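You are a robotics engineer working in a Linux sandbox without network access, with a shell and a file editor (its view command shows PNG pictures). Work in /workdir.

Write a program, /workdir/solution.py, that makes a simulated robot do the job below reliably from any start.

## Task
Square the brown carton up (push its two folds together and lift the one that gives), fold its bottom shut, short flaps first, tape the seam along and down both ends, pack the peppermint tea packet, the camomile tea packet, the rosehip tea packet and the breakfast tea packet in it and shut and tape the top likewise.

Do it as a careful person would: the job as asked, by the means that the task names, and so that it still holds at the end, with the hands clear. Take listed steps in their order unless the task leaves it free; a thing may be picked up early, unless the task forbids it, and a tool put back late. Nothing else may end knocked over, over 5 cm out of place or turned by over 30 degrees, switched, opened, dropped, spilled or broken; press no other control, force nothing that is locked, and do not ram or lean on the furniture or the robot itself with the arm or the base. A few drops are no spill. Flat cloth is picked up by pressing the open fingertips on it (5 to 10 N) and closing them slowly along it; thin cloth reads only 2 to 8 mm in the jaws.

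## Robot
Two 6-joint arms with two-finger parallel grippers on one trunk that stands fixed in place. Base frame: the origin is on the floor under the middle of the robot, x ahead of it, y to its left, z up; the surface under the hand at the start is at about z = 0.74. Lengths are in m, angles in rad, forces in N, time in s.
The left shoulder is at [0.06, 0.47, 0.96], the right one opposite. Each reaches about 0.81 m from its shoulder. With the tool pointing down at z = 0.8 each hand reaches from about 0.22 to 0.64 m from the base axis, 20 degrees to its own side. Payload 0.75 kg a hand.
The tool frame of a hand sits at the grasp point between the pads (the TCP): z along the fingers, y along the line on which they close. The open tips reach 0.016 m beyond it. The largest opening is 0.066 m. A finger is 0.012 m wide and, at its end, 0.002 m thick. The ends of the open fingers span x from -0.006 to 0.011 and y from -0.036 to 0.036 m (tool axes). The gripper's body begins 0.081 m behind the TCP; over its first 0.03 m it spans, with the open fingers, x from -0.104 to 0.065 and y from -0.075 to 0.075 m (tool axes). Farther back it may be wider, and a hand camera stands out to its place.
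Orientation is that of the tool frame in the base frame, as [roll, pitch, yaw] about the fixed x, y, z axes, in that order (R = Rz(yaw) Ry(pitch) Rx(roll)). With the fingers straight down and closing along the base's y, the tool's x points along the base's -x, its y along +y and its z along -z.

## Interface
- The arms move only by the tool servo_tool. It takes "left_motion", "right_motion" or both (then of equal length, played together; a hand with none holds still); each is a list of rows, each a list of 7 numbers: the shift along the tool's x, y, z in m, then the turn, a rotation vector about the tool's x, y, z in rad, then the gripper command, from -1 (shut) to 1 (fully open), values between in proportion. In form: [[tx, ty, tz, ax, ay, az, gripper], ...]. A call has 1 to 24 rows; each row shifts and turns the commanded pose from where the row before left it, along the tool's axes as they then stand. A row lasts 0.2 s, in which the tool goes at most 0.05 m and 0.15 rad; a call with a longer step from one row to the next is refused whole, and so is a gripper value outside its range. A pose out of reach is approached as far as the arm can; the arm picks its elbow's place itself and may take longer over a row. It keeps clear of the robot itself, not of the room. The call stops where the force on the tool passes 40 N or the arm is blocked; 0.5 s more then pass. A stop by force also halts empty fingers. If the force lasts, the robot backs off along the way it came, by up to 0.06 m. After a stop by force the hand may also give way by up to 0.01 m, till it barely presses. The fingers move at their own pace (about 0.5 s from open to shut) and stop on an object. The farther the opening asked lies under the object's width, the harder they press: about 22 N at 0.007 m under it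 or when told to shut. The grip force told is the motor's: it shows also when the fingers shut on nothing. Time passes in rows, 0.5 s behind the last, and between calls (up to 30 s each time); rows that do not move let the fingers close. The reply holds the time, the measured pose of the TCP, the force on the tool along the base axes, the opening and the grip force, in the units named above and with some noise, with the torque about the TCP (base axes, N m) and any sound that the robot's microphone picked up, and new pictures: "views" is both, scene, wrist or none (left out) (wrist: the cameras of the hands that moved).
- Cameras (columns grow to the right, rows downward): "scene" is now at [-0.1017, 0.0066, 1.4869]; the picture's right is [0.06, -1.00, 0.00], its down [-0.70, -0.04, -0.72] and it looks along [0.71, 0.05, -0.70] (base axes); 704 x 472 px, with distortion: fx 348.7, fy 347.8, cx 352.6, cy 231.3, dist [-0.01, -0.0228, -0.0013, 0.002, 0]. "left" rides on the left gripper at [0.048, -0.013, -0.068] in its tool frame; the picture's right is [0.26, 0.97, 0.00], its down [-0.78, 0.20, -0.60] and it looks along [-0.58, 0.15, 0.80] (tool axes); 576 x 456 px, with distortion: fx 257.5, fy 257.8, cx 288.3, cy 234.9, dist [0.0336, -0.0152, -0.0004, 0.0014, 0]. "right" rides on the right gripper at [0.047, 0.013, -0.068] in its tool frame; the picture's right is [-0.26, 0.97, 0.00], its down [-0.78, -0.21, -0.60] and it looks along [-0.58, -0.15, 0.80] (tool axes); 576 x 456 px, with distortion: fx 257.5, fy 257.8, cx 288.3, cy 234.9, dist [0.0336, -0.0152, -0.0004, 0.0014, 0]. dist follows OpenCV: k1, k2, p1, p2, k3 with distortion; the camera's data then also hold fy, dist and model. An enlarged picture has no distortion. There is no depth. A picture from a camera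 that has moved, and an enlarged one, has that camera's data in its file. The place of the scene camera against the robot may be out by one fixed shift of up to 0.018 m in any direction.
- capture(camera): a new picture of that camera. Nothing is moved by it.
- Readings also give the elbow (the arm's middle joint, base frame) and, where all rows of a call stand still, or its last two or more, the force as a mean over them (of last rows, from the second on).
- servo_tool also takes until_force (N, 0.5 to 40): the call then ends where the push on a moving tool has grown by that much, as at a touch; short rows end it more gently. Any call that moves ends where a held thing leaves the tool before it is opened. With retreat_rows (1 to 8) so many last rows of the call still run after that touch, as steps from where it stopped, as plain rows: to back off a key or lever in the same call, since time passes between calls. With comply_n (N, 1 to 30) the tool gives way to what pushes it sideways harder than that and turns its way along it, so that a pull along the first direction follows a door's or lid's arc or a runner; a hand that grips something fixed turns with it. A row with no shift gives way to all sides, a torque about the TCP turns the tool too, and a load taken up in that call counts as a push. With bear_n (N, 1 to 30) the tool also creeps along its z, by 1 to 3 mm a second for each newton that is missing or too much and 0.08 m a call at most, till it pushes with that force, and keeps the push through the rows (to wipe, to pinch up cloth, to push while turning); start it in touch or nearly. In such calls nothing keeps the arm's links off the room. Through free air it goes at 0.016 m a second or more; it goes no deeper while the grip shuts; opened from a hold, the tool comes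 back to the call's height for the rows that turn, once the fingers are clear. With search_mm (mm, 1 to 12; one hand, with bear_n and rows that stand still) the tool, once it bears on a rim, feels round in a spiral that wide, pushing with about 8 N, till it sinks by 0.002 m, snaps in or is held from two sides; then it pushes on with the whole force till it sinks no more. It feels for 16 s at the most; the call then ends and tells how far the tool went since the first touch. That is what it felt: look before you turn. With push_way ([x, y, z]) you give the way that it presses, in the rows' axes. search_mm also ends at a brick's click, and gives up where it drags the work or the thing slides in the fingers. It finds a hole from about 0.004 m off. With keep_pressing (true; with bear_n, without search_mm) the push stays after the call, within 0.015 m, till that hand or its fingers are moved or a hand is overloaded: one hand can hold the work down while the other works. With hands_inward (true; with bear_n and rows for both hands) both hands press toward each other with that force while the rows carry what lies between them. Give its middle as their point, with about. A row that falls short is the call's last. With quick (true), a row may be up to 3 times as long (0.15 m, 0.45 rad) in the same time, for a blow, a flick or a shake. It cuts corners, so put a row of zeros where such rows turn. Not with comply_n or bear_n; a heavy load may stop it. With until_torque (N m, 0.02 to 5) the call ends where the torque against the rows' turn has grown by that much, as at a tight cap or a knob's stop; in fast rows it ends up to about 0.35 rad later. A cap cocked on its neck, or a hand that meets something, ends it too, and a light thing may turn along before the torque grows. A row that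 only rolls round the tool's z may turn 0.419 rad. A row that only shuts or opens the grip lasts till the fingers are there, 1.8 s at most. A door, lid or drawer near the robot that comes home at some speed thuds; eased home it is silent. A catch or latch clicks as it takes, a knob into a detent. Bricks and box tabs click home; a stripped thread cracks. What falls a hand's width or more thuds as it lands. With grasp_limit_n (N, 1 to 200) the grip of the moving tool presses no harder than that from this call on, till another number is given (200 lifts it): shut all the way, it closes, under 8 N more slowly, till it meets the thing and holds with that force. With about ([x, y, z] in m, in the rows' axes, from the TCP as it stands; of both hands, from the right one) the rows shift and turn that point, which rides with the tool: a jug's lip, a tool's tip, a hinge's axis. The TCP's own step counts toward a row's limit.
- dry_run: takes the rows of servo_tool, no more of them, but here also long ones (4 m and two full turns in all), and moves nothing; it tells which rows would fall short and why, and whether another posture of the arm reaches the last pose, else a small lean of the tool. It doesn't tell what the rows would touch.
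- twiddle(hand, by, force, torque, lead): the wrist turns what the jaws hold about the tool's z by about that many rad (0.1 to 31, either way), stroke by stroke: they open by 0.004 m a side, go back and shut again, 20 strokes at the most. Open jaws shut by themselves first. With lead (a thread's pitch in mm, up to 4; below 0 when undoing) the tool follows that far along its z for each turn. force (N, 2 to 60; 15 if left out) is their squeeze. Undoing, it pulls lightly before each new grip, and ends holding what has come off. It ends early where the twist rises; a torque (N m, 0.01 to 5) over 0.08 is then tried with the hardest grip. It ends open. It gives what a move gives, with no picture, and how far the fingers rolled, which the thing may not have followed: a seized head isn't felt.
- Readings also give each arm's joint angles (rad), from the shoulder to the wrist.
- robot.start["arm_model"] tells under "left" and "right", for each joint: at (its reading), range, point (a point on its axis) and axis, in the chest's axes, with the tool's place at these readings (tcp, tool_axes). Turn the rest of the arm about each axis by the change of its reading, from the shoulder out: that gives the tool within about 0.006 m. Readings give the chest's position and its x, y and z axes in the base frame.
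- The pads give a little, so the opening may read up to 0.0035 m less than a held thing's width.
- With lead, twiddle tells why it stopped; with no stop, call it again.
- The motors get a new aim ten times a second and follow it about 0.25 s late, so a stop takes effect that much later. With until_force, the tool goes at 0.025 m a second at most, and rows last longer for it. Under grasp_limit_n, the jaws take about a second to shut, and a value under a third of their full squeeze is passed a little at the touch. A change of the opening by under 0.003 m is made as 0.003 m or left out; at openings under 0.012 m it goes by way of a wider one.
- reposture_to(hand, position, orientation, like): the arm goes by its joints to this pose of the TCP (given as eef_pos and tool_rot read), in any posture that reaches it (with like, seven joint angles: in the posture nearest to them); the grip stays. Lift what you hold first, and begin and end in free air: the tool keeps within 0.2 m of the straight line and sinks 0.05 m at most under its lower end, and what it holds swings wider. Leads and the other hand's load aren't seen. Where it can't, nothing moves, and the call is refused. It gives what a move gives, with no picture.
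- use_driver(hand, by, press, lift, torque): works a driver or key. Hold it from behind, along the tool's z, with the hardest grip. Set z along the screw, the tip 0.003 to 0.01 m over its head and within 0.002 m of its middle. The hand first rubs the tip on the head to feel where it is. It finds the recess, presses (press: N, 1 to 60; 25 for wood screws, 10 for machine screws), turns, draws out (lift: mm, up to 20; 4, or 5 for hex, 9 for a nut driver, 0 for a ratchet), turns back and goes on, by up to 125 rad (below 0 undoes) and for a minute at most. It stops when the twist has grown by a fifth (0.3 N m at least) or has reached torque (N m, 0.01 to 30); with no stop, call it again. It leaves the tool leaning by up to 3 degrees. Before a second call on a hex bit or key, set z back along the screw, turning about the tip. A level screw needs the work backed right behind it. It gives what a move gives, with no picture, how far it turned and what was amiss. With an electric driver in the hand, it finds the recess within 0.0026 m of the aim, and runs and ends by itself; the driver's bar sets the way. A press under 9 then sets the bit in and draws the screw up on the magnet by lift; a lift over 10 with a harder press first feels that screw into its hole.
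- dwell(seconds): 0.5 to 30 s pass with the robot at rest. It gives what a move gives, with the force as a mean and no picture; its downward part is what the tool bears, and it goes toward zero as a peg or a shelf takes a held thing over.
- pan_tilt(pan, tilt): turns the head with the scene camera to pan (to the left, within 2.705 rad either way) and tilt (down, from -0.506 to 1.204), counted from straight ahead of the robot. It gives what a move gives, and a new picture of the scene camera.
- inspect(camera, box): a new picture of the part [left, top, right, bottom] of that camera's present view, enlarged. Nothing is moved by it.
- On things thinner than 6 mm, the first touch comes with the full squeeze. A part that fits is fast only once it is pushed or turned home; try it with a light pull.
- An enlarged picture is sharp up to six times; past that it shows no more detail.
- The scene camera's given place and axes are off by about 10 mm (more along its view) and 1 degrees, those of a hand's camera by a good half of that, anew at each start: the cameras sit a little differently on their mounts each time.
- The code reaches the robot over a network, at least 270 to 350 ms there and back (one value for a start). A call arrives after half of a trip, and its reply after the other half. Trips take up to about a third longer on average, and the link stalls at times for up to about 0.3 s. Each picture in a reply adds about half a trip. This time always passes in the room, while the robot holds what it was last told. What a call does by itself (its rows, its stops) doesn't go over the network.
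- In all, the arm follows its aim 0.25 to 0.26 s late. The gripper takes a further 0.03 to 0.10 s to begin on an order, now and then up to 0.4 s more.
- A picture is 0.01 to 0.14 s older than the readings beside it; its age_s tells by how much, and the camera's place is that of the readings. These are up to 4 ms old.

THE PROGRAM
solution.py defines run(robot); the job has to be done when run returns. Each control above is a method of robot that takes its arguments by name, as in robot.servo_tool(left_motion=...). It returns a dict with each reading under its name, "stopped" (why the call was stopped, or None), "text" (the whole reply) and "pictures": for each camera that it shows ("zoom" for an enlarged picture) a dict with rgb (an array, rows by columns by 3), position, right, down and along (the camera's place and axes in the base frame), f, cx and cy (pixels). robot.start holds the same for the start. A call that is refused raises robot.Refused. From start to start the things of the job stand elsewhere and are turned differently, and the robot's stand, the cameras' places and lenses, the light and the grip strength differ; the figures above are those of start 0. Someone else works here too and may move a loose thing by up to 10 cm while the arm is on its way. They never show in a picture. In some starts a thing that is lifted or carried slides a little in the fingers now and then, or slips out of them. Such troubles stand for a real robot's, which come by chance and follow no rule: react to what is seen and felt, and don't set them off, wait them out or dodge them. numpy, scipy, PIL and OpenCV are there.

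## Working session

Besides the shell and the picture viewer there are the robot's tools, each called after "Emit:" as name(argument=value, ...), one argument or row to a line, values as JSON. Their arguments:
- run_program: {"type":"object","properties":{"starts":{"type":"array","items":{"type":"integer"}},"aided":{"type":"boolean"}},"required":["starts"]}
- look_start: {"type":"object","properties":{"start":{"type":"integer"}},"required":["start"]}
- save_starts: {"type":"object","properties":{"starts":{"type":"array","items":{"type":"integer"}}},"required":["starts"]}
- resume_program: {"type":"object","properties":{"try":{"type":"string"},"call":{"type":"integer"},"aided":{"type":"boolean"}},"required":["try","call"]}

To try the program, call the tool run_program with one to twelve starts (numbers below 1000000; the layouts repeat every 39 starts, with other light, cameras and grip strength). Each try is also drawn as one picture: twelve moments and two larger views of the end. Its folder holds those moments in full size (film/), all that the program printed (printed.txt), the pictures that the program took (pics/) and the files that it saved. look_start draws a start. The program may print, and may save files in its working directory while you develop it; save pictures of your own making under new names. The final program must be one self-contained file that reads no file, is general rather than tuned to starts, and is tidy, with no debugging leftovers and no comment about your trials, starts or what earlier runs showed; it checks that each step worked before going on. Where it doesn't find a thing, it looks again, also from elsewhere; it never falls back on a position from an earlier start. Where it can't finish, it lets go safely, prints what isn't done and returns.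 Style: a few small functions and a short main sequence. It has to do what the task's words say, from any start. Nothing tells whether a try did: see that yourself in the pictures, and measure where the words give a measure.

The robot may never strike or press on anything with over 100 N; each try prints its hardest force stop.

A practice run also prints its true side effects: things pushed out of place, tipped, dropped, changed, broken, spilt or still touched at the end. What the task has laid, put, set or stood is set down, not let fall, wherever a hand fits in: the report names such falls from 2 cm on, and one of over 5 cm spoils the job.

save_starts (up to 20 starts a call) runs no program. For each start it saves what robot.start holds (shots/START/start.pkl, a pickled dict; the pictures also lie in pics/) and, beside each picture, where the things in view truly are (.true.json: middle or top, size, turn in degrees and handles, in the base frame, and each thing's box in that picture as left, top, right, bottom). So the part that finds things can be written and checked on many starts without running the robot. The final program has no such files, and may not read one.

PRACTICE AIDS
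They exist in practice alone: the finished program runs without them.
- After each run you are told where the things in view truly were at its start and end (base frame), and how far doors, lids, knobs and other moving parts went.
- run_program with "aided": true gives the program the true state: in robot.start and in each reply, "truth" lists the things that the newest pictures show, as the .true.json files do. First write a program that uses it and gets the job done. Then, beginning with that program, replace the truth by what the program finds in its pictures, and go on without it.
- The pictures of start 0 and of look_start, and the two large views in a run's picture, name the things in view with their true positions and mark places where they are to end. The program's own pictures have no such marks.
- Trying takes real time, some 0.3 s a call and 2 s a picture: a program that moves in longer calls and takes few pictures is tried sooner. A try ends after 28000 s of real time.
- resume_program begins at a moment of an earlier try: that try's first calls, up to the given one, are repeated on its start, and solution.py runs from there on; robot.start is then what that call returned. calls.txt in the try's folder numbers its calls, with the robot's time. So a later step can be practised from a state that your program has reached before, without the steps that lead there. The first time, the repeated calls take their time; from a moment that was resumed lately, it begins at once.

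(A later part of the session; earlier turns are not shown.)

```bash
cd /workdir; cat > /tmp/tab.py <<'E'
import json,glob,pickle
import numpy as np
names={}
for s in range(39):
    T={}
    for f in glob.glob(f'shots/{s}/pics/*.true.json'):
        for t in json.load(open(f))['things']: T[t['name']]=t
    names.update(T)
    st=pickle.load(open(f'shots/{s}/start.pkl','rb'))
    c=T.get('brown carton',{})
    bw=T.get('brown carton back wall',{})
    g=[t for n,t in T.items() if 'tape' in n]
    print(s,c.get('centre'),c.get('size'),c.get('yaw'),bw.get('pivot'),round(np.degrees(np.arctan2(bw['axis'][1],bw['axis'][0]))),'|',[ (t['name'],t.get('centre'),t.get('yaw')) for t in g][:1], st['pictures']['scene']['position'],st['pictures']['scene']['f'])
for n,t in names.items(): print(t)
E
python3 /tmp/tab.py
```

```text
0 [0.467, -0.092, 0.742] [0.22, 0.096, 0.004] -96.0 [0.44, -0.351, 0.749] 174 | [] [-0.1017  0.0066  1.4869] 348.7
1 [0.355, -0.191, 0.742] [0.22, 0.096, 0.004] -96.0 [0.327, -0.449, 0.749] 174 | [] [-0.1172  0.0038  1.4673] 398.4
2 [0.421, -0.198, 0.742] [0.22, 0.096, 0.004] -80.0 [0.467, -0.454, 0.749] -170 | [('red tape gun', [0.533, -0.572, 0.769], 20.0)] [-0.1186 -0.043   1.4769] 337.8
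3 None None None [0.475, -0.33, 0.749] 180 | [] [-0.1207  0.022   1.4664] 387.3
4 [0.34, -0.189, 0.742] [0.22, 0.096, 0.004] -60.0 [0.47, -0.414, 0.749] -150 | [] [-0.1256 -0.0206  1.4615] 360.0
5 [0.383, -0.083, 0.742] [0.22, 0.096, 0.004] -3.0 [0.643, -0.095, 0.749] -93 | [('red tape gun', [0.406, -0.396, 0.769], 9.0)] [-0.1139  0.0121  1.4715] 388.8
6 [0.451, -0.03, 0.742] [0.22, 0.096, 0.004] -117.0 [0.333, -0.261, 0.749] 153 | [] [-0.1009  0.0067  1.4881] 346.6
7 [0.359, -0.07, 0.742] [0.22, 0.096, 0.004] -90.0 [0.358, -0.33, 0.749] 179 | [] [-0.1248  0.022   1.4626] 356.0
8 [0.433, -0.201, 0.742] [0.22, 0.096, 0.004] -74.0 [0.505, -0.451, 0.749] -164 | [] [-0.1089  0.0111  1.4773] 348.2
9 [0.331, -0.183, 0.742] [0.22, 0.096, 0.004] -82.0 [0.37, -0.44, 0.749] -171 | [] [-0.121  -0.0223  1.4663] 388.8
10 [0.448, -0.126, 0.742] [0.22, 0.096, 0.004] -85.0 [0.471, -0.385, 0.749] -175 | [] [-0.1123  0.0227  1.4757] 340.7
11 [0.412, 0.011, 0.742] [0.22, 0.096, 0.004] -108.0 [0.331, -0.236, 0.749] 162 | [] [-0.1276  0.0073  1.458 ] 335.9
12 [0.466, -0.072, 0.742] [0.22, 0.096, 0.004] -101.0 [0.414, -0.327, 0.749] 168 | [] [-0.0958  0.0212  1.5006] 329.9
13 [0.403, -0.193, 0.742] [0.22, 0.096, 0.004] -118.0 [0.282, -0.423, 0.749] 152 | [('red tape gun', [0.49, -0.6, 0.769], 7.0)] [-0.1207 -0.0379  1.472 ] 391.4
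14 [0.414, -0.104, 0.742] [0.22, 0.096, 0.004] -74.0 [0.484, -0.354, 0.749] -164 | [] [-0.1036 -0.0078  1.4841] 362.0
15 [0.345, -0.204, 0.742] [0.22, 0.096, 0.004] -91.0 [0.34, -0.464, 0.749] 179 | [('red tape gun', [0.393, -0.548, 0.769], 1.0)] [-0.1128 -0.0284  1.4769] 341.5
16 [0.343, -0.053, 0.742] [0.22, 0.096, 0.004] -74.0 [0.416, -0.302, 0.749] -164 | [] [-0.1184 -0.0103  1.4666] 330.6
17 [0.43, -0.204, 0.742] [0.22, 0.096, 0.004] -82.0 [0.468, -0.461, 0.749] -172 | [] [-0.1153 -0.0107  1.4698] 345.9
18 [0.443, -0.196, 0.742] [0.22, 0.096, 0.004] -93.0 [0.429, -0.456, 0.749] 177 | [] [-0.1199 -0.0134  1.4654] 332.1
19 [0.375, -0.027, 0.742] [0.22, 0.096, 0.004] -75.0 [0.442, -0.278, 0.749] -165 | [] [-0.1085  0.0059  1.4773] 374.0
20 [0.446, -0.071, 0.742] [0.22, 0.096, 0.004] -97.0 [0.416, -0.329, 0.749] 174 | [('red tape gun', [0.407, -0.43, 0.769], -16.0)] [-0.1081  0.01    1.4783] 353.8
21 [0.421, -0.065, 0.742] [0.22, 0.096, 0.004] -90.0 [0.423, -0.325, 0.749] -179 | [] [-0.1143  0.0077  1.4706] 372.9
22 None None None [0.261, -0.358, 0.749] 180 | [] [-0.1148 -0.0086  1.4701] 382.7
23 [0.38, -0.156, 0.742] [0.22, 0.096, 0.004] -88.0 [0.388, -0.416, 0.749] -178 | [('red tape gun', [0.546, -0.519, 0.769], 22.0)] [-0.1201 -0.0239  1.4675] 368.5
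24 [0.375, -0.105, 0.742] [0.22, 0.096, 0.004] -81.0 [0.415, -0.362, 0.749] -171 | [] [-0.1246  0.0206  1.4625] 379.3
25 None None None [0.365, -0.41, 0.749] 149 | [] [-0.1153  0.0159  1.4706] 379.4
26 None None None [0.404, -0.342, 0.749] 162 | [] [-0.1205 -0.0231  1.467 ] 333.2
27 [0.478, -0.17, 0.742] [0.22, 0.096, 0.004] -94.0 [0.462, -0.43, 0.749] 177 | [('red tape gun', [0.444, -0.528, 0.769], 12.0)] [-1.0790e-01  1.4000e-03  1.4778e+00] 367.1
28 [0.438, -0.094, 0.742] [0.22, 0.096, 0.004] -89.0 [0.444, -0.353, 0.749] -179 | [] [-0.1062 -0.012   1.481 ] 388.7
29 [0.483, -0.099, 0.742] [0.22, 0.096, 0.004] -87.0 [0.496, -0.358, 0.749] -177 | [] [-0.1089  0.0015  1.4766] 398.1
30 [0.368, -0.075, 0.742] [0.22, 0.096, 0.004] -94.0 [0.351, -0.335, 0.749] 177 | [] [-9.9000e-02  7.0000e-04  1.4908e+00] 361.8
31 [0.371, -0.038, 0.742] [0.22, 0.096, 0.004] -93.0 [0.357, -0.298, 0.749] 177 | [] [-0.1189  0.044   1.477 ] 331.8
32 [0.401, -0.256, 0.742] [0.22, 0.096, 0.004] -57.0 [0.542, -0.474, 0.749] -147 | [('red tape gun', [0.539, -0.555, 0.769], 25.0)] [-0.1116 -0.0224  1.4765] 355.3
33 [0.352, -0.218, 0.742] [0.22, 0.096, 0.004] -73.0 [0.426, -0.467, 0.749] -163 | [('red tape gun', [0.414, -0.553, 0.769], 9.0)] [-0.1381 -0.0331  1.4553] 331.6
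34 None None None [0.35, -0.294, 0.749] -173 | [] [-0.125   0.0203  1.462 ] 353.0
35 [0.478, -0.157, 0.742] [0.22, 0.096, 0.004] -99.0 [0.436, -0.413, 0.749] 171 | [] [-0.1128 -0.0273  1.4765] 337.2
36 [0.426, -0.292, 0.742] [0.22, 0.096, 0.004] -95.0 [0.406, -0.551, 0.749] 175 | [('red tape gun', [0.364, -0.656, 0.769], 13.0)] [-0.1085 -0.0124  1.4781] 352.8
37 [0.353, -0.254, 0.742] [0.22, 0.096, 0.004] -100.0 [0.307, -0.51, 0.749] 170 | [] [-0.1196  0.0058  1.4649] 330.7
38 [0.363, -0.177, 0.742] [0.22, 0.096, 0.004] -84.0 [0.388, -0.436, 0.749] -174 | [] [-0.1099  0.0143  1.4767] 348.5
{'name': 'brown carton', 'centre': [0.363, -0.177, 0.742], 'size': [0.22, 0.096, 0.004], 'yaw': -84.0, 'tilt': 0, 'foot_top_z': [0.74, 0.743], 'box': [19, 74, 158, 157]}
{'name': 'peppermint tea packet', 'centre': [0.436, 0.127, 0.759], 'size': [0.084, 0.048, 0.038], 'yaw': 43.0, 'tilt': 0, 'foot_top_z': [0.74, 0.778], 'box': [246, 181, 297, 242]}
{'name': 'brown carton inside', 'top': [0.321, -0.182, 0.818], 'size': [0.208, 0.138], 'yaw': -84.0}
{'name': 'camomile tea packet', 'centre': [0.431, 0.274, 0.759], 'size': [0.084, 0.048, 0.038], 'yaw': 142.0, 'tilt': 0, 'foot_top_z': [0.74, 0.778], 'box': [326, 198, 370, 252]}
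{'name': 'rosehip tea packet', 'centre': [0.442, 0.01, 0.759], 'size': [0.084, 0.048, 0.038], 'yaw': 48.0, 'tilt': 0, 'foot_top_z': [0.74, 0.778], 'box': [193, 184, 232, 232]}
{'name': 'breakfast tea packet', 'centre': [0.552, 0.078, 0.759], 'size': [0.084, 0.048, 0.038], 'yaw': 114.0, 'tilt': 0, 'foot_top_z': [0.74, 0.778], 'box': [208, 240, 260, 278]}
{'name': 'brown carton left bottom flap', 'centre': [0.277, -0.151, 0.748], 'handles': [[0.25, -0.177, 0.749]], 'moves': 'turns', 'axis': [0.1, -0.99, 0.03], 'pivot': [0.315, -0.147, 0.748], 'now': 0.0, 'shut_open': [90.0, 0.0], 'box': [-6, -2, 144, 96]}
{'name': 'brown carton front bottom flap', 'centre': [0.277, -0.186, 0.742], 'handles': [[0.244, -0.153, 0.742]], 'moves': 'turns', 'axis': [-0.1, 1.0, 0.0], 'pivot': [0.315, -0.182, 0.742], 'now': 0.0, 'shut_open': [90.0, 0.0], 'box': [-10, -4, 145, 91]}
{'name': 'brown carton left wall', 'centre': [0.359, -0.143, 0.748], 'moves': 'turns', 'axis': [-1.0, -0.1, 0.0], 'pivot': [0.367, -0.217, 0.749], 'now': 2.0, 'shut_open': [90.0, 0.0], 'box': [20, 77, 157, 159]}
{'name': 'brown carton back bottom flap', 'centre': [0.292, -0.335, 0.751], 'handles': [[0.266, -0.374, 0.751]], 'moves': 'turns', 'axis': [0.1, -1.0, 0.0], 'pivot': [0.33, -0.331, 0.751], 'now': 0.0, 'shut_open': [90.0, 0.0], 'box': [-11, -2, 20, 74]}
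{'name': 'brown carton left top flap', 'centre': [0.442, -0.134, 0.748], 'handles': [[0.471, -0.132, 0.748]], 'moves': 'turns', 'axis': [-0.1, 0.99, -0.03], 'pivot': [0.404, -0.138, 0.748], 'now': 0.0, 'shut_open': [90.0, 0.0], 'box': [49, 149, 129, 164]}
{'name': 'brown carton back wall', 'centre': [0.378, -0.327, 0.751], 'moves': 'turns', 'axis': [-1.0, -0.1, 0.0], 'pivot': [0.388, -0.436, 0.749], 'now': 178.0, 'shut_open': [90.0, 0.0], 'box': [-13, 70, 49, 153]}
{'name': 'brown carton front top flap', 'centre': [0.449, -0.169, 0.742], 'handles': [[0.478, -0.166, 0.742]], 'moves': 'turns', 'axis': [0.1, -1.0, 0.0], 'pivot': [0.411, -0.173, 0.742], 'now': 0.0, 'shut_open': [90.0, 0.0], 'box': [47, 151, 54, 163]}
{'name': 'brown carton back top flap', 'centre': [0.463, -0.318, 0.751], 'handles': [[0.493, -0.315, 0.751]], 'moves': 'turns', 'axis': [-0.1, 1.0, 0.0], 'pivot': [0.425, -0.322, 0.751], 'now': 0.0, 'shut_open': [90.0, 0.0], 'box': [-13, 144, 51, 165]}
{'name': 'leaflet', 'centre': [0.733, -0.133, 0.873], 'size': [0.42, 0.193, 0.265], 'yaw': -96.0, 'tilt': 0, 'foot_top_z': [0.74, 1.005], 'box': [37, 250, 235, 463]}
{'name': 'red tape gun', 'centre': [0.364, -0.656, 0.769], 'size': [0.307, 0.125, 0.058], 'yaw': 13.0, 'tilt': 0, 'foot_top_z': [0.74, 0.798], 'handles': [[0.277, -0.695, 0.769]]}
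{'name': 'brown carton right top flap', 'centre': [0.572, -0.009, 0.744], 'handles': [[0.573, 0.021, 0.744]], 'moves': 'turns', 'axis': [1.0, -0.05, 0.03], 'pivot': [0.57, -0.047, 0.744], 'now': -0.0, 'shut_open': [90.0, 0.0], 'box': [32, 84, 61, 179]}
{'name': 'brown carton right bottom flap', 'centre': [0.332, -0.304, 0.744], 'handles': [[0.319, -0.268, 0.744]], 'moves': 'turns', 'axis': [0.51, 0.86, -0.03], 'pivot': [0.365, -0.323, 0.744], 'now': -0.0, 'shut_open': [90.0, 0.0]}
```

```bash
cd /workdir; cat > solution.py <<'E'
import numpy as np, time, pickle
from scipy.spatial.transform import Rotation as Rot

def pose(r,h): return np.array(r[h+'_eef_pos']), Rot.from_euler('xyz',r[h+'_tool_rot']).as_matrix()
def rows(p0,R0,p1,R1,g,step=0.04,turn=0.13):
    rv=Rot.from_matrix(R0.T@R1).as_rotvec()
    n=max(1,int(np.ceil(max(np.linalg.norm(p1-p0)/step,np.linalg.norm(rv)/turn))))
    out=[];R=R0
    for i in range(n):
        out.append(list(R.T@(p1-p0)/n)+list(rv/n)+[g]); R=R@Rot.from_rotvec(rv/n).as_matrix()
    return out
DOWN=np.diag([-1.,1,-1])
def proj(c,P):
    d=np.array(P)-c['position']; return c['cx']+c['f']*d@c['right']/(d@c['along']), c['cy']+c['f']*d@c['down']/(d@c['along'])
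def run(robot):
    r=robot.start
    print(r.get('truth'))
    for h,p in (('left',[0.35,0.45,1.05]),('right',[0.15,-0.75,1.05])):
        p0,R0=pose(r,h)
        t=time.time()
        if h=='right':
            r=robot.servo_tool(**{h+'_motion':rows(p0,R0,np.array([0.35,-0.5,1.05]),DOWN,1)}); print(r['text'])
            p0,R0=pose(r,h)
        r=robot.servo_tool(**{h+'_motion':rows(p0,R0,np.array(p),DOWN,1)})
        print(r['text'],time.time()-t)
    r=robot.pan_tilt(pan=-0.15,tilt=0.85)
    print(r['text']); print(r.get('truth'))
    c=r['pictures']['scene']
    T={t['name']:t for t in r['truth']}
    for P,s in ((T['leaflet']['centre'],90),(T['red tape gun']['centre'],70),(T['brown carton back wall']['centre'],130)):
        u,v=proj(c,P)
        z=robot.inspect(camera='scene',box=[int(u-s),int(v-s*.75),int(u+s),int(v+s*.75)])
        print(z['text'],{k:(v if k!='rgb' else v.shape) for k,v in z['pictures']['zoom'].items()})
    g=np.array(T['red tape gun']['centre'])
    for dp in ([-0.12,0.03,0.2],[-0.03,0.03,0.12],[-0.02,0.13,0.1],[-0.02,-0.1,0.1]):
        p0,R0=pose(r,'right')
        r=robot.servo_tool(right_motion=rows(p0,R0,g+dp,DOWN,1),views='wrist')
        print(g+dp,r['text'])
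    for i in range(3):
        r=robot.servo_tool(right_motion=[[0,0,0,0,0,0,1]])
        print(r['right_eef_pos'],r['right_tool_rot'])
E
```

```text
(no output)
```

Emit:
run_program(
  starts=[0],
  aided=true,
)

```text
start 0: the program crashed; ended at 10 s after 4 calls; force stops 0; side effects: none; picture: runs/003_start0/film.png
truly, at the start (base frame, m): brown carton middle [0.467, -0.092, 0.742], turned -96.0 degrees; peppermint tea packet middle [0.298, 0.058, 0.759], turned 175.0 degrees; brown carton inside top [0.425, -0.088, 0.818], turned -96.0 degrees; camomile tea packet middle [0.345, 0.256, 0.759], turned -179.0 degrees; rosehip tea packet middle [0.473, 0.135, 0.759], turned 41.0 degrees; breakfast tea packet middle [0.472, 0.24, 0.759], turned -158.0 degrees; brown carton left bottom flap middle [0.388, -0.049, 0.748], turned to 0.0 degrees (shut 90.0, open 0.0); brown carton front bottom flap middle [0.381, -0.083, 0.742], turned to 0.0 degrees (shut 90.0, open 0.0); brown carton left wall middle [0.47, -0.057, 0.748], turned to 2.0 degrees (shut 90.0, open 0.0); brown carton back bottom flap middle [0.365, -0.232, 0.751], turned to 0.0 degrees (shut 90.0, open 0.0); brown carton left top flap middle [0.552, -0.066, 0.748], turned to 0.0 degrees (shut 90.0, open 0.0); brown carton back wall middle [0.451, -0.241, 0.751], turned to 178.0 degrees (shut 90.0, open 0.0); brown carton front top flap middle [0.552, -0.101, 0.742], turned to 0.0 degrees (shut 90.0, open 0.0)
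truly, at the end (base frame, m): brown carton middle [0.467, -0.092, 0.742], turned -96.0 degrees; peppermint tea packet middle [0.298, 0.058, 0.759], turned 175.0 degrees; brown carton inside top [0.425, -0.088, 0.818], turned -96.0 degrees; camomile tea packet middle [0.345, 0.256, 0.759], turned -179.0 degrees; rosehip tea packet middle [0.473, 0.135, 0.759], turned 41.0 degrees; breakfast tea packet middle [0.472, 0.24, 0.759], turned -158.0 degrees
truly, parts that move: brown carton left bottom flap turns from 90 (shut) to 0 (open) degrees: 0 at the start, 0 to 0 on the way, 0 at the end; brown carton front bottom flap turns from 90 (shut) to 0 (open) degrees: 0 at the start, 0 to 0 on the way, 0 at the end; brown carton left wall turns from 90 (shut) to 0 (open) degrees: 2 at the start, 2 to 2 on the way, 2 at the end; brown carton back bottom flap turns from 90 (shut) to 0 (open) degrees: 0 at the start, 0 to 0 on the way, 0 at the end; brown carton left top flap turns from 90 (shut) to 0 (open) degrees: 0 at the start, 0 to 0 on the way, 0 at the end; brown carton back wall turns from 90 (shut) to 0 (open) degrees: 178 at the start, 178 to 178 on the way, 178 at the end; brown carton front top flap turns from 90 (shut) to 0 (open) degrees: 0 at the start, 0 to 0 on the way, 0 at the end; brown carton back top flap turns from 90 (shut) to 0 (open) degrees: 0 at the start, 0 to 0 on the way, 0 at the end
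36]
right_contact_force: [-0.6, 4.3, -2.8]
right_moment: [0.08, 0.07, -0.1]
right_width: 0.0659
right_gripper_force: 0.1
right_joint angles: [-1.257, -0.197, 0.0, 1.855, 0.017, 1.504, -1.265]
right_elbow: [0.0599, -0.4702, 1.2659]
right joints allow a turn about the tool's z of: [4.189, -1.745]
chest position: [-0.0, -0.0, 0.9599]
chest axes: [[1.0, 0.0, 0.0], [0.0, 1.0, 0.0], [0.0, 0.0, 1.0]]
head pan, tilt: [0.063, 0.773] 6.157222270965576
t: 9.6
left_eef_pos: [0.3524, 0.451, 1.049]
left_tool_rot: [-3.128, -0.007, -3.14]
left_contact_force: [3.7, -0.5, 0.7]
left_moment: [0.03, -0.07, 0.03]
left_width: 0.0659
left_gripper_force: 0.0
left_joint angles: [0.056, -0.213, 0.0, 1.841, 0.014, 1.52, 0.056]
left_elbow: [0.055, 0.4699, 1.2661]
right_eef_pos: [0.1545, -0.7501, 1.0401]
right_tool_rot: [3.117, 0.012, -3.135]
right_contact_force: [0.3, 4.4, -3.0]
right_moment: [0.06, 0.07, -0.08]
right_width: 0.0659
right_gripper_force: 0.1
right_joint angles: [-1.258, -0.194, 0.0, 1.852, 0.017, 1.504, -1.267]
right_elbow: [0.0599, -0.4702, 1.2659]
chest position: [-0.0, -0.0, 0.9599]
chest axes: [[1.0, 0.0, 0.0], [0.0, 1.0, 0.0], [0.0, 0.0, 1.0]]
head pan, tilt: [-0.152, 0.85]
[{'name': 'brown carton', 'centre': [0.467, -0.092, 0.742], 'size': [0.22, 0.096, 0.004], 'yaw': -96.0, 'tilt': 0, 'foot_top_z': [0.74, 0.743]}, {'name': 'peppermint tea packet', 'centre': [0.298, 0.058, 0.759], 'size': [0.084, 0.048, 0.038], 'yaw': 175.0, 'tilt': 0, 'foot_top_z': [0.74, 0.778]}, {'name': 'brown carton inside', 'top': [0.425, -0.088, 0.818], 'size': [0.208, 0.138], 'yaw': -96.0}, {'name': 'camomile tea packet', 'centre': [0.345, 0.256, 0.759], 'size': [0.084, 0.048, 0.038], 'yaw': -179.0, 'tilt': 0, 'foot_top_z': [0.74, 0.778]}, {'name': 'rosehip tea packet', 'centre': [0.473, 0.135, 0.759], 'size':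 [0.084, 0.048, 0.038], 'yaw': 41.0, 'tilt': 0, 'foot_top_z': [0.74, 0.778]}, {'name': 'breakfast tea packet', 'centre': [0.472, 0.24, 0.759], 'size': [0.084, 0.048, 0.038], 'yaw': -158.0, 'tilt': 0, 'foot_top_z': [0.74, 0.778]}]
Traceback (most recent call last):
  File "solution.py", line 30, in run
    for P,s in ((T['leaflet']['centre'],90),(T['red tape gun']['centre'],70),(T['brown carton back wall']['centre'],130)):
                 ~^^^^^^^^^^^
KeyError: 'leaflet'
```

```bash
cd /workdir; ls -R runs | head -40; cat runs/003_start0/calls.txt; head -c 5000 runs/003_start0/printed.txt | tail -c 2500
```

```text
runs:
003_start0

runs/003_start0:
calls.txt
film
film.png
pics
printed.txt
solution.py

runs/003_start0/film:
00_0s.png
01_0s.png
02_5s.png
03_5s.png
04_5s.png
05_5s.png
06_10s.png
07_10s.png
08_10s.png
09_10s.png
10_10s.png
11_10s.png

runs/003_start0/pics:
000_left.json
000_left.png
000_right.json
000_right.png
000_scene.json
000_scene.png
005_scene.json
005_scene.png
1 2.1 s servo_tool
2 5.4 s servo_tool
3 8.0 s servo_tool
4 9.6 s pan_tilt
t_moment: [0.03, -0.05, 0.05]
left_width: 0.0659
left_gripper_force: 0.2
left_joint angles: [0.056, -0.209, 0.0, 1.838, 0.012, 1.518, 0.059]
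left_elbow: [0.0561, 0.4701, 1.2662]
right_eef_pos: [0.2825, -0.0586, 1.0716]
right_tool_rot: [-3.121, -0.011, -3.134]
right_contact_force: [1.6, 0.5, 0.8]
right_moment: [-0.04, 0.06, 0.01]
right_width: 0.0659
right_gripper_force: 0.1
right_joint angles: [1.075, 0.431, 0.0, 0.925, 0.0, 1.81, 1.068]
right_elbow: [0.1451, -0.312, 1.2079]
left joints allow a turn about the tool's z of: [2.967, -2.967]
chest position: [-0.0, -0.0, 0.9599]
chest axes: [[1.0, 0.0, 0.0], [0.0, 1.0, 0.0], [0.0, 0.0, 1.0]]
head pan, tilt: [0.063, 0.773] 1.6210966110229492
t: 5.4
left_eef_pos: [0.3528, 0.4508, 1.0491]
left_tool_rot: [-3.128, -0.007, -3.14]
left_contact_force: [4.9, -1.2, 1.6]
left_moment: [0.03, -0.05, 0.06]
left_width: 0.0659
left_gripper_force: 0.1
left_joint angles: [0.056, -0.213, 0.0, 1.84, 0.014, 1.52, 0.056]
left_elbow: [0.055, 0.4699, 1.2661]
right_eef_pos: [0.3447, -0.4987, 1.0484]
right_tool_rot: [3.122, -0.012, 3.134]
right_contact_force: [-3.7, 0.9, -1.2]
right_moment: [-0.01, 0.07, -0.05]
right_width: 0.0659
right_gripper_force: 0.1
right_joint angles: [-0.113, -0.23, 0.0, 1.859, 0.019, 1.527, -0.108]
right_elbow: [0.0499, -0.4691, 1.2658]
right joints allow a turn about the tool's z of: [3.142, -2.793]
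chest position: [-0.0, -0.0, 0.9599]
chest axes: [[1.0, 0.0, 0.0], [0.0, 1.0, 0.0], [0.0, 0.0, 1.0]]
head pan, tilt: [0.063, 0.773]
t: 8.0
left_eef_pos: [0.3526, 0.4509, 1.049]
left_tool_rot: [-3.128, -0.007, -3.14]
left_contact_force: [3.8, -1.0, 0.9]
left_moment: [0.04, -0.05, 0.03]
left_width: 0.0659
left_gripper_force: 0.2
left_joint angles: [0.056, -0.213, 0.0, 1.84, 0.014, 1.52, 0.056]
left_elbow: [0.055, 0.4699, 1.2661]
right_eef_pos: [0.154, -0.7493, 1.0398]
right_tool_rot: [3.117, 0.01, -3.136]
right_contact_force: [-0.6, 4.3, -2.8]
right_moment: [0.08, 0.07, -0.1]
right_width: 0.0659
right_gripper_force: 0.1
right_joint angles: [-1.257, -0.197, 0.0, 1.855, 0.017, 1.504, -1.265]
right_elbow: [0.0599, -0.4702, 1.2659]
right joints allow a turn about the tool's z of: [4.189, -1.745]
chest position: [-0.0, -0.0, 0.9599]
chest axes: [[1.0, 0.0, 0.0], [0.0, 1.0, 0.0], [0.0, 0.0, 1.0]]
head pan, tilt: [0.063, 0.773] 6.157222270965576
t: 9.6
left_eef_pos: [0.3524, 0.451, 1.049]
left_tool_rot: [-3.128, -0.007, -3.14]
left_contact_force: [3.7, -0.5, 0.7]
left_moment: [0.03, -0.07, 0.03]
left_width: 0.0659
left_gripp
```

View /workdir/runs/003_start0/film.png

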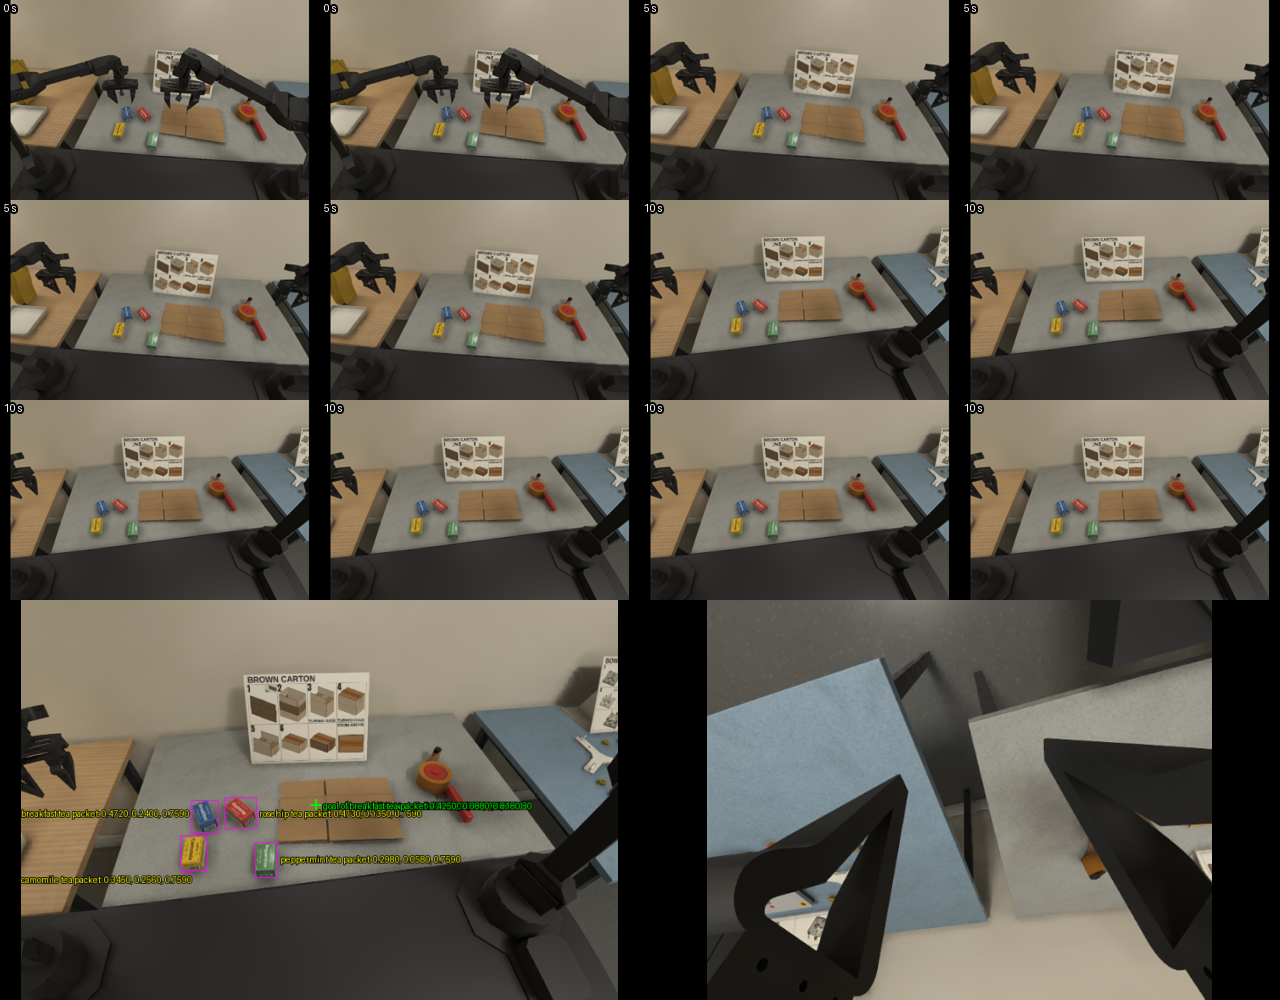

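```bash
cd /workdir; cat > solution.py <<'E'
import numpy as np, time, pickle, os
from scipy.spatial.transform import Rotation as Rot

def pose(r,h): return np.array(r[h+'_eef_pos']), Rot.from_euler('xyz',r[h+'_tool_rot']).as_matrix()
def rows(p0,R0,p1,R1,g,step=0.04,turn=0.13):
    rv=Rot.from_matrix(R0.T@R1).as_rotvec()
    n=max(1,int(np.ceil(max(np.linalg.norm(p1-p0)/step,np.linalg.norm(rv)/turn))))
    out=[];R=R0
    for i in range(n):
        out.append(list(R.T@(p1-p0)/n)+list(rv/n)+[g]); R=R@Rot.from_rotvec(rv/n).as_matrix()
    return out
DOWN=np.diag([-1.,1,-1])
def proj(c,P):
    d=np.array(P)-c['position']; return c['cx']+c['f']*d@c['right']/(d@c['along']), c['cy']+c['f']*d@c['down']/(d@c['along'])
def run(robot):
    r=robot.start
    print(os.getcwd(),os.listdir('.'))
    for h,p in (('left',[0.35,0.45,1.05]),('right',[0.2,-0.75,1.05])):
        p0,R0=pose(r,h)
        if h=='right':
            r=robot.servo_tool(**{h+'_motion':rows(p0,R0,np.array([0.35,-0.5,1.05]),DOWN,1)})
            p0,R0=pose(r,h)
        r=robot.servo_tool(**{h+'_motion':rows(p0,R0,np.array(p),DOWN,1)})
    r=robot.pan_tilt(pan=-0.15,tilt=0.85)
    c=r['pictures']['scene']
    g=np.array([0.406,-0.396,0.769])
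    for P,s in (([0.72,-0.12,0.87],90),(g,70),([0.45,-0.08,0.75],130)):
        u,v=proj(c,P)
        t=time.time()
        z=robot.inspect(camera='scene',box=[int(u-s),int(v-s*.75),int(u+s),int(v+s*.75)])
        print(time.time()-t,z.keys(),z['text'],{k:(v if k!='rgb' else v.shape) for k,v in z['pictures']['zoom'].items()})
    for dp,yaw in (([-0.05,0.0,0.22],0),([-0.03,0.03,0.12],0),([0.05,0.13,0.06],-1.57),([0.05,-0.13,0.06],1.57),([0.19,0.0,0.08],2.6),([0.05,0.0,0.2],0)):
        p0,R0=pose(r,'right')
        R=Rot.from_euler('z',yaw).as_matrix()@DOWN
        if yaw==1.57:
            r=robot.servo_tool(right_motion=rows(p0,R0,g+[0.05,0,0.12],DOWN,1));p0,R0=pose(r,'right')
        t=time.time()
        r=robot.servo_tool(right_motion=rows(p0,R0,g+dp,R,1),views='both')
        print(time.time()-t,g+dp,r['right_eef_pos'],r['right_tool_rot'],[t for t in r['truth'] if 'tape' in t['name']])
    for i in range(3):
        r=robot.servo_tool(right_motion=[[0,0,0,0,0,0,1]])
        print(r['right_eef_pos'],r['right_tool_rot'])
    for i in range(3):
        r=robot.servo_tool(right_motion=[[0,0,0.02,0,0,0,1],[0,0,-0.02,0,0,0,1]])
        print(r['right_eef_pos'],r['right_tool_rot'])
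    print(r.keys())
    print(robot.dry_run(right_motion=[[-0.6,0,0.02,0,0,0,1]]))
E
```

```text
(no output)
```

Emit:
run_program(
  starts=[5],
  aided=true,
)

```text
start 5: the program ran to its end; ended at 42 s after 21 calls; force stops 0; side effects: none; picture: runs/004_start5/film.png
truly, at the start (base frame, m): brown carton middle [0.383, -0.083, 0.742], turned -3.0 degrees; peppermint tea packet middle [0.292, 0.18, 0.759], turned -120.0 degrees; brown carton inside top [0.381, -0.125, 0.818], turned -3.0 degrees; camomile tea packet middle [0.42, 0.395, 0.759], turned -38.0 degrees; rosehip tea packet middle [0.413, 0.156, 0.759], turned 14.0 degrees; breakfast tea packet middle [0.58, 0.198, 0.759], turned 91.0 degrees; brown carton left top flap middle [0.352, 0.001, 0.748], turned to 0.0 degrees (shut 90.0, open 0.0); brown carton left wall middle [0.348, -0.081, 0.748], turned to 2.0 degrees (shut 90.0, open 0.0); brown carton front top flap middle [0.387, 0.003, 0.742], turned to 0.0 degrees (shut 90.0, open 0.0); brown carton left bottom flap middle [0.344, -0.164, 0.748], turned to 0.0 degrees (shut 90.0, open 0.0); brown carton front bottom flap middle [0.379, -0.169, 0.742], turned to 0.0 degrees (shut 90.0, open 0.0); brown carton back top flap middle [0.537, -0.004, 0.751], turned to 0.0 degrees (shut 90.0, open 0.0); brown carton back wall middle [0.533, -0.09, 0.751], turned to 178.0 degrees (shut 90.0, open 0.0); brown carton back bottom flap middle [0.529, -0.176, 0.751], turned to 0.0 degrees (shut 90.0, open 0.0); brown carton right top flap middle [0.572, -0.009, 0.744], turned to -0.0 degrees (shut 90.0, open 0.0); red tape gun middle [0.406, -0.396, 0.769], turned 9.0 degrees
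truly, at the end (base frame, m): brown carton middle [0.383, -0.083, 0.742], turned -3.0 degrees; peppermint tea packet middle [0.292, 0.18, 0.759], turned -120.0 degrees; brown carton inside top [0.381, -0.125, 0.818], turned -3.0 degrees; camomile tea packet middle [0.42, 0.395, 0.759], turned -38.0 degrees; rosehip tea packet middle [0.413, 0.156, 0.759], turned 14.0 degrees; breakfast tea packet middle [0.58, 0.198, 0.759], turned 91.0 degrees; red tape gun middle [0.406, -0.396, 0.769], turned 9.0 degrees; brown carton back bottom flap middle [0.529, -0.176, 0.751], turned to 0.0 degrees (shut 90.0, open 0.0); brown carton front bottom flap middle [0.379, -0.169, 0.742], turned to 0.0 degrees (shut 90.0, open 0.0); brown carton right bottom flap middle [0.564, -0.174, 0.744], turned to -0.0 degrees (shut 90.0, open 0.0); brown carton left bottom flap middle [0.344, -0.164, 0.748], turned to 0.0 degrees (shut 90.0, open 0.0); brown carton back wall middle [0.533, -0.09, 0.751], turned to 178.0 degrees (shut 90.0, open 0.0); leaflet middle [0.736, -0.162, 0.873], turned -94.0 degrees; brown carton left wall middle [0.348, -0.081, 0.748], turned to 2.0 degrees (shut 90.0, open 0.0)
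truly, parts that move: brown carton left top flap turns from 90 (shut) to 0 (open) degrees: 0 at the start, 0 to 0 on the way, 0 at the end; brown carton left wall turns from 90 (shut) to 0 (open) degrees: 2 at the start, 2 to 2 on the way, 2 at the end; brown carton front top flap turns from 90 (shut) to 0 (open) degrees: 0 at the start, 0 to 0 on the way, 0 at the end; brown carton left bottom flap turns from 90 (shut) to 0 (open) degrees: 0 at the start, 0 to 0 on the way, 0 at the end; brown carton front bottom flap turns from 90 (shut) to 0 (open) degrees: 0 at the start, 0 to 0 on the way, 0 at the end; brown carton back top flap turns from 90 (shut) to 0 (open) degrees: 0 at the start, 0 to 0 on the way, 0 at the end; brown carton back wall turns from 90 (shut) to 0 (open) degrees: 178 at the start, 178 to 178 on the way, 178 at the end; brown carton back bottom flap turns from 90 (shut) to 0 (open) degrees: 0 at the start, 0 to 0 on the way, 0 at the end
ere)', 'truth': [{'name': 'brown carton', 'centre': [0.383, -0.083, 0.742], 'size': [0.22, 0.096, 0.004], 'yaw': -3.0, 'tilt': 0, 'foot_top_z': [0.74, 0.743]}, {'name': 'peppermint tea packet', 'centre': [0.292, 0.18, 0.759], 'size': [0.084, 0.048, 0.038], 'yaw': -120.0, 'tilt': 0, 'foot_top_z': [0.74, 0.778]}, {'name': 'brown carton inside', 'top': [0.381, -0.125, 0.818], 'size': [0.208, 0.138], 'yaw': -3.0}, {'name': 'camomile tea packet', 'centre': [0.42, 0.395, 0.759], 'size': [0.084, 0.048, 0.038], 'yaw': -38.0, 'tilt': 0, 'foot_top_z': [0.74, 0.778]}, {'name': 'rosehip tea packet', 'centre': [0.413, 0.156, 0.759], 'size': [0.084, 0.048, 0.038], 'yaw': 14.0, 'tilt': 0, 'foot_top_z': [0.74, 0.778]}, {'name': 'breakfast tea packet', 'centre': [0.58, 0.198, 0.759], 'size': [0.084, 0.048, 0.038], 'yaw': 91.0, 'tilt':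 0, 'foot_top_z': [0.74, 0.778]}, {'name': 'red tape gun', 'centre': [0.406, -0.396, 0.769], 'size': [0.307, 0.125, 0.058], 'yaw': 9.0, 'tilt': 0, 'foot_top_z': [0.74, 0.798], 'handles': [[0.316, -0.427, 0.769]]}, {'name': 'brown carton back bottom flap', 'centre': [0.529, -0.176, 0.751], 'handles': [[0.563, -0.207, 0.751]], 'moves': 'turns', 'axis': [1.0, -0.05, 0.0], 'pivot': [0.531, -0.138, 0.751], 'now': 0.0, 'shut_open': [90.0, 0.0]}, {'name': 'brown carton front bottom flap', 'centre': [0.379, -0.169, 0.742], 'handles': [[0.342, -0.197, 0.742]], 'moves': 'turns', 'axis': [-1.0, 0.05, 0.0], 'pivot': [0.381, -0.131, 0.742], 'now': 0.0, 'shut_open': [90.0, 0.0]}, {'name': 'brown carton right bottom flap', 'centre': [0.564, -0.174, 0.744], 'handles': [[0.539, -0.202, 0.744]], 'moves': 'turns', 'axis': [-1.0, 0.05, -0.03], 'pivot': [0.566, -0.136, 0.744], 'now': -0.0, 'shut_open': [90.0, 0.0]}, {'name': 'brown carton left bottom flap', 'centre': [0.344, -0.164, 0.748], 'handles': [[0.367, -0.194, 0.749]], 'moves': 'turns', 'axis': [1.0, -0.05, 0.03], 'pivot': [0.346, -0.125, 0.748], 'now': 0.0, 'shut_open': [90.0, 0.0]}, {'name': 'brown carton back wall', 'centre': [0.533, -0.09, 0.751], 'moves': 'turns', 'axis': [-0.05, -1.0, 0.0], 'pivot': [0.643, -0.095, 0.749], 'now': 178.0, 'shut_open': [90.0, 0.0]}, {'name': 'leaflet', 'centre': [0.736, -0.162, 0.873], 'size': [0.42, 0.193, 0.265], 'yaw': -94.0, 'tilt': 0, 'foot_top_z': [0.74, 1.005]}, {'name': 'brown carton left wall', 'centre': [0.348, -0.081, 0.748], 'moves': 'turns', 'axis': [-0.05, -1.0, 0.0], 'pivot': [0.423, -0.085, 0.749], 'now': 2.0, 'shut_open': [90.0, 0.0]}], 'pictures': {}}
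```

```bash
cd /workdir; ls runs/004_start5/pics; cut -c1-900 runs/004_start5/printed.txt | head -60
```

```text
000_left.json
000_left.png
000_right.json
000_right.png
000_scene.json
000_scene.png
005_scene.json
005_scene.png
006_zoom.json
006_zoom.png
007_zoom.json
007_zoom.png
008_zoom.json
008_zoom.png
009_right.json
009_right.png
009_scene.json
009_scene.png
010_right.json
010_right.png
010_scene.json
010_scene.png
011_right.json
011_right.png
011_scene.json
011_scene.png
013_right.json
013_right.png
013_scene.json
013_scene.png
014_right.json
014_right.png
014_scene.json
014_scene.png
015_right.json
015_right.png
015_scene.json
015_scene.png
/workdir/runs/004_start5 ['.link', 'solution.py', 'printed.txt', 'pics']
1.0358304977416992 dict_keys(['stopped', 'text', '3.49 times; it has an f, cx and cy of its own', 'truth', 'pictures']) 3.49 times; it has an f, cx and cy of its own {'position': array([-0.1082, -0.015 ,  1.4788]), 'right': array([-0.1505, -0.9886,  0.    ]), 'down': array([-0.7438,  0.1132, -0.6587]), 'along': array([ 0.6512, -0.0991, -0.7524]), 'f': 1356.3, 'cx': 382.9, 'cy': 544.5, 'age_s': 0.025, 'rgb': (474, 704, 3)}
1.045325756072998 dict_keys(['stopped', 'text', '4.48 times; it has an f, cx and cy of its own', 'truth', 'pictures']) 4.48 times; it has an f, cx and cy of its own {'position': array([-0.1082, -0.015 ,  1.4788]), 'right': array([-0.1505, -0.9886,  0.    ]), 'down': array([-0.7438,  0.1132, -0.6587]), 'along': array([ 0.6512, -0.0991, -0.7524]), 'f': 1742.6, 'cx': -219.9, 'cy': 158.5, 'age_s': 0.024, 'rgb': (474, 704, 3)}
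1.3085212707519531 dict_keys(['stopped', 'text', '2.41 times; it has an f, cx and cy of its own', 'truth', 'pictures']) 2.41 times; it has an f, cx and cy of its own {'position': array([-0.1082, -0.015 ,  1.4788]), 'right': array([-0.1505, -0.9886,  0.    ]), 'down': array([-0.7438,  0.1132, -0.6587]), 'along': array([ 0.6512, -0.0991, -0.7524]), 'f': 937.2, 'cx': 373.7, 'cy': 177.4, 'age_s': 0.046, 'rgb': (474, 704, 3)}
3.6126279830932617 [ 0.356 -0.396  0.989] [0.3516, -0.4025, 0.9851] [-3.122, -0.005, -3.14] [{'name': 'red tape gun', 'centre': [0.406, -0.396, 0.769], 'size': [0.307, 0.125, 0.058], 'yaw': 9.0, 'tilt': 0, 'foot_top_z': [0.74, 0.798], 'handles': [[0.316, -0.427, 0.769]]}]
2.8682942390441895 [ 0.376 -0.366  0.889] [0.3836, -0.3673, 0.895] [-3.14, 0.012, -3.138] [{'name': 'red tape gun', 'centre': [0.406, -0.396, 0.769], 'size': [0.307, 0.125, 0.058], 'yaw': 9.0, 'tilt': 0, 'foot_top_z': [0.74, 0.798], 'handles': [[0.316, -0.427, 0.769]]}]
4.862643241882324 [ 0.456 -0.266  0.829] [0.452, -0.2665, 0.8247] [-3.126, 0.007, 1.573] [{'name': 'red tape gun', 'centre': [0.406, -0.396, 0.769], 'size': [0.307, 0.125, 0.058], 'yaw': 9.0, 'tilt': 0, 'foot_top_z': [0.74, 0.798], 'handles': [[0.316, -0.427, 0.769]]}]
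4.4482421875 [ 0.456 -0.526  0.829] [0.4587, -0.5263, 0.8363] [-3.124, 0.009, -1.569] [{'name': 'red tape gun', 'centre': [0.406, -0.396, 0.769], 'size': [0.307, 0.125, 0.058], 'yaw': 9.0, 'tilt': 0, 'foot_top_z': [0.74, 0.798], 'handles': [[0.316, -0.427, 0.769]]}]
3.577618360519409 [ 0.596 -0.396  0.849] [0.5904, -0.3979, 0.8428] [3.131, 0.012, -0.548] [{'name': 'red tape gun', 'centre': [0.406, -0.396, 0.769], 'size': [0.307, 0.125, 0.058], 'yaw': 9.0, 'tilt': 0, 'foot_top_z': [0.74, 0.798], 'handles': [[0.316, -0.427, 0.769]]}]
5.175590515136719 [ 0.456 -0.396  0.969] [0.4605, -0.3976, 0.9643] [-3.14, -0.002, -3.13] [{'name': 'red tape gun', 'centre': [0.406, -0.396, 0.769], 'size': [0.307, 0.125, 0.058], 'yaw': 9.0, 'tilt': 0, 'foot_top_z': [0.74, 0.798], 'handles': [[0.316, -0.427, 0.769]]}]
[0.4601, -0.3975, 0.9643] [-3.14, -0.003, -3.13]
[0.4598, -0.3975, 0.9646] [-3.14, -0.003, -3.13]
[0.4597, -0.3975, 0.9646] [-3.14, -0.003, -3.13]
[0.4554, -0.3982, 0.9596] [-3.136, -0.018, -3.131]
[0.4555, -0.398, 0.9598] [-3.136, -0.018, -3.131]
[0.456, -0.3978, 0.961] [-3.136, -0.016, -3.129]
dict_keys(['stopped', 'text', 't', 'left_eef_pos', 'left_tool_rot', 'left_contact_force', 'left_moment', 'left_width', 'left_gripper_force', 'left_joint angles', 'left_elbow', 'right_eef_pos', 'right_tool_rot', 'right_contact_force', 'right_moment', 'right_width', 'right_gripper_force', 'right_joint angles', 'right_elbow', "right joints allow a turn about the tool's z of", 'chest position', 'chest axes', 'head pan, tilt', 'truth', 'pictures'])
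{'stopped': None, 'text': 'right hand would fall short: row 1 (row 1: the arm is stretched; short by 0.434 m and 0.0 rad; no clear posture reaches the last pose from here)', 'right hand would fall short': 'row 1 (row 1: the arm is stretched; short by 0.434 m and 0.0 rad; no clear posture reaches the last pose from here)', 'truth': [{'name': 'brown carton', 'centre': [0.383, -0.083, 0.742], 'size': [0.22, 0.096, 0.004], 'yaw': -3.0, 'tilt': 0, 'foot_top_z': [0.74, 0.743]}, {'name': 'peppermint tea packet', 'centre': [0.292, 0.18, 0.759], 'size': [0.084, 0.048, 0.038], 'yaw': -120.0, 'tilt': 0, 'foot_top_z': [0.74, 0.778]}, {'name': 'brown carton inside', 'top': [0.381, -0.125, 0.818], 'size': [0.208, 0.138], 'yaw': -3.0}, {'name': 'camomile tea packet', 'centre': [0.42, 0.395, 0.759], 'size': [0.084, 0.048, 0.038], 'yaw': -38.0, 'tilt': 0, 'foot_top_z': [0.74, 0.778]}, {'name': 'rosehip t
```

```bash
cd /workdir; mkdir -p tools; cat > tools/mont.py <<'E'
import sys
from PIL import Image, ImageDraw
# usage: mont.py cols scale files...
cols=int(sys.argv[1]); sc=float(sys.argv[2]); fs=sys.argv[3:]
ims=[Image.open(f).convert('RGB') for f in fs]
ims=[im.resize((int(im.width*sc),int(im.height*sc)),Image.LANCZOS) for im in ims]
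W=max(i.width for i in ims);H=max(i.height for i in ims)
M=Image.new('RGB',(W*cols,H*((len(ims)+cols-1)//cols)))
for i,im in enumerate(ims):
    ImageDraw.Draw(im).text((3,3),'/'.join(fs[i].split('/')[-3:]),fill=(255,255,0))
    M.paste(im,((i%cols)*W,(i//cols)*H))
M.save('/tmp/m.png')
E
python3 tools/mont.py 3 1 runs/004_start5/pics/0{09,10,11,13,14,15}_right.png
```

```text
(no output)
```

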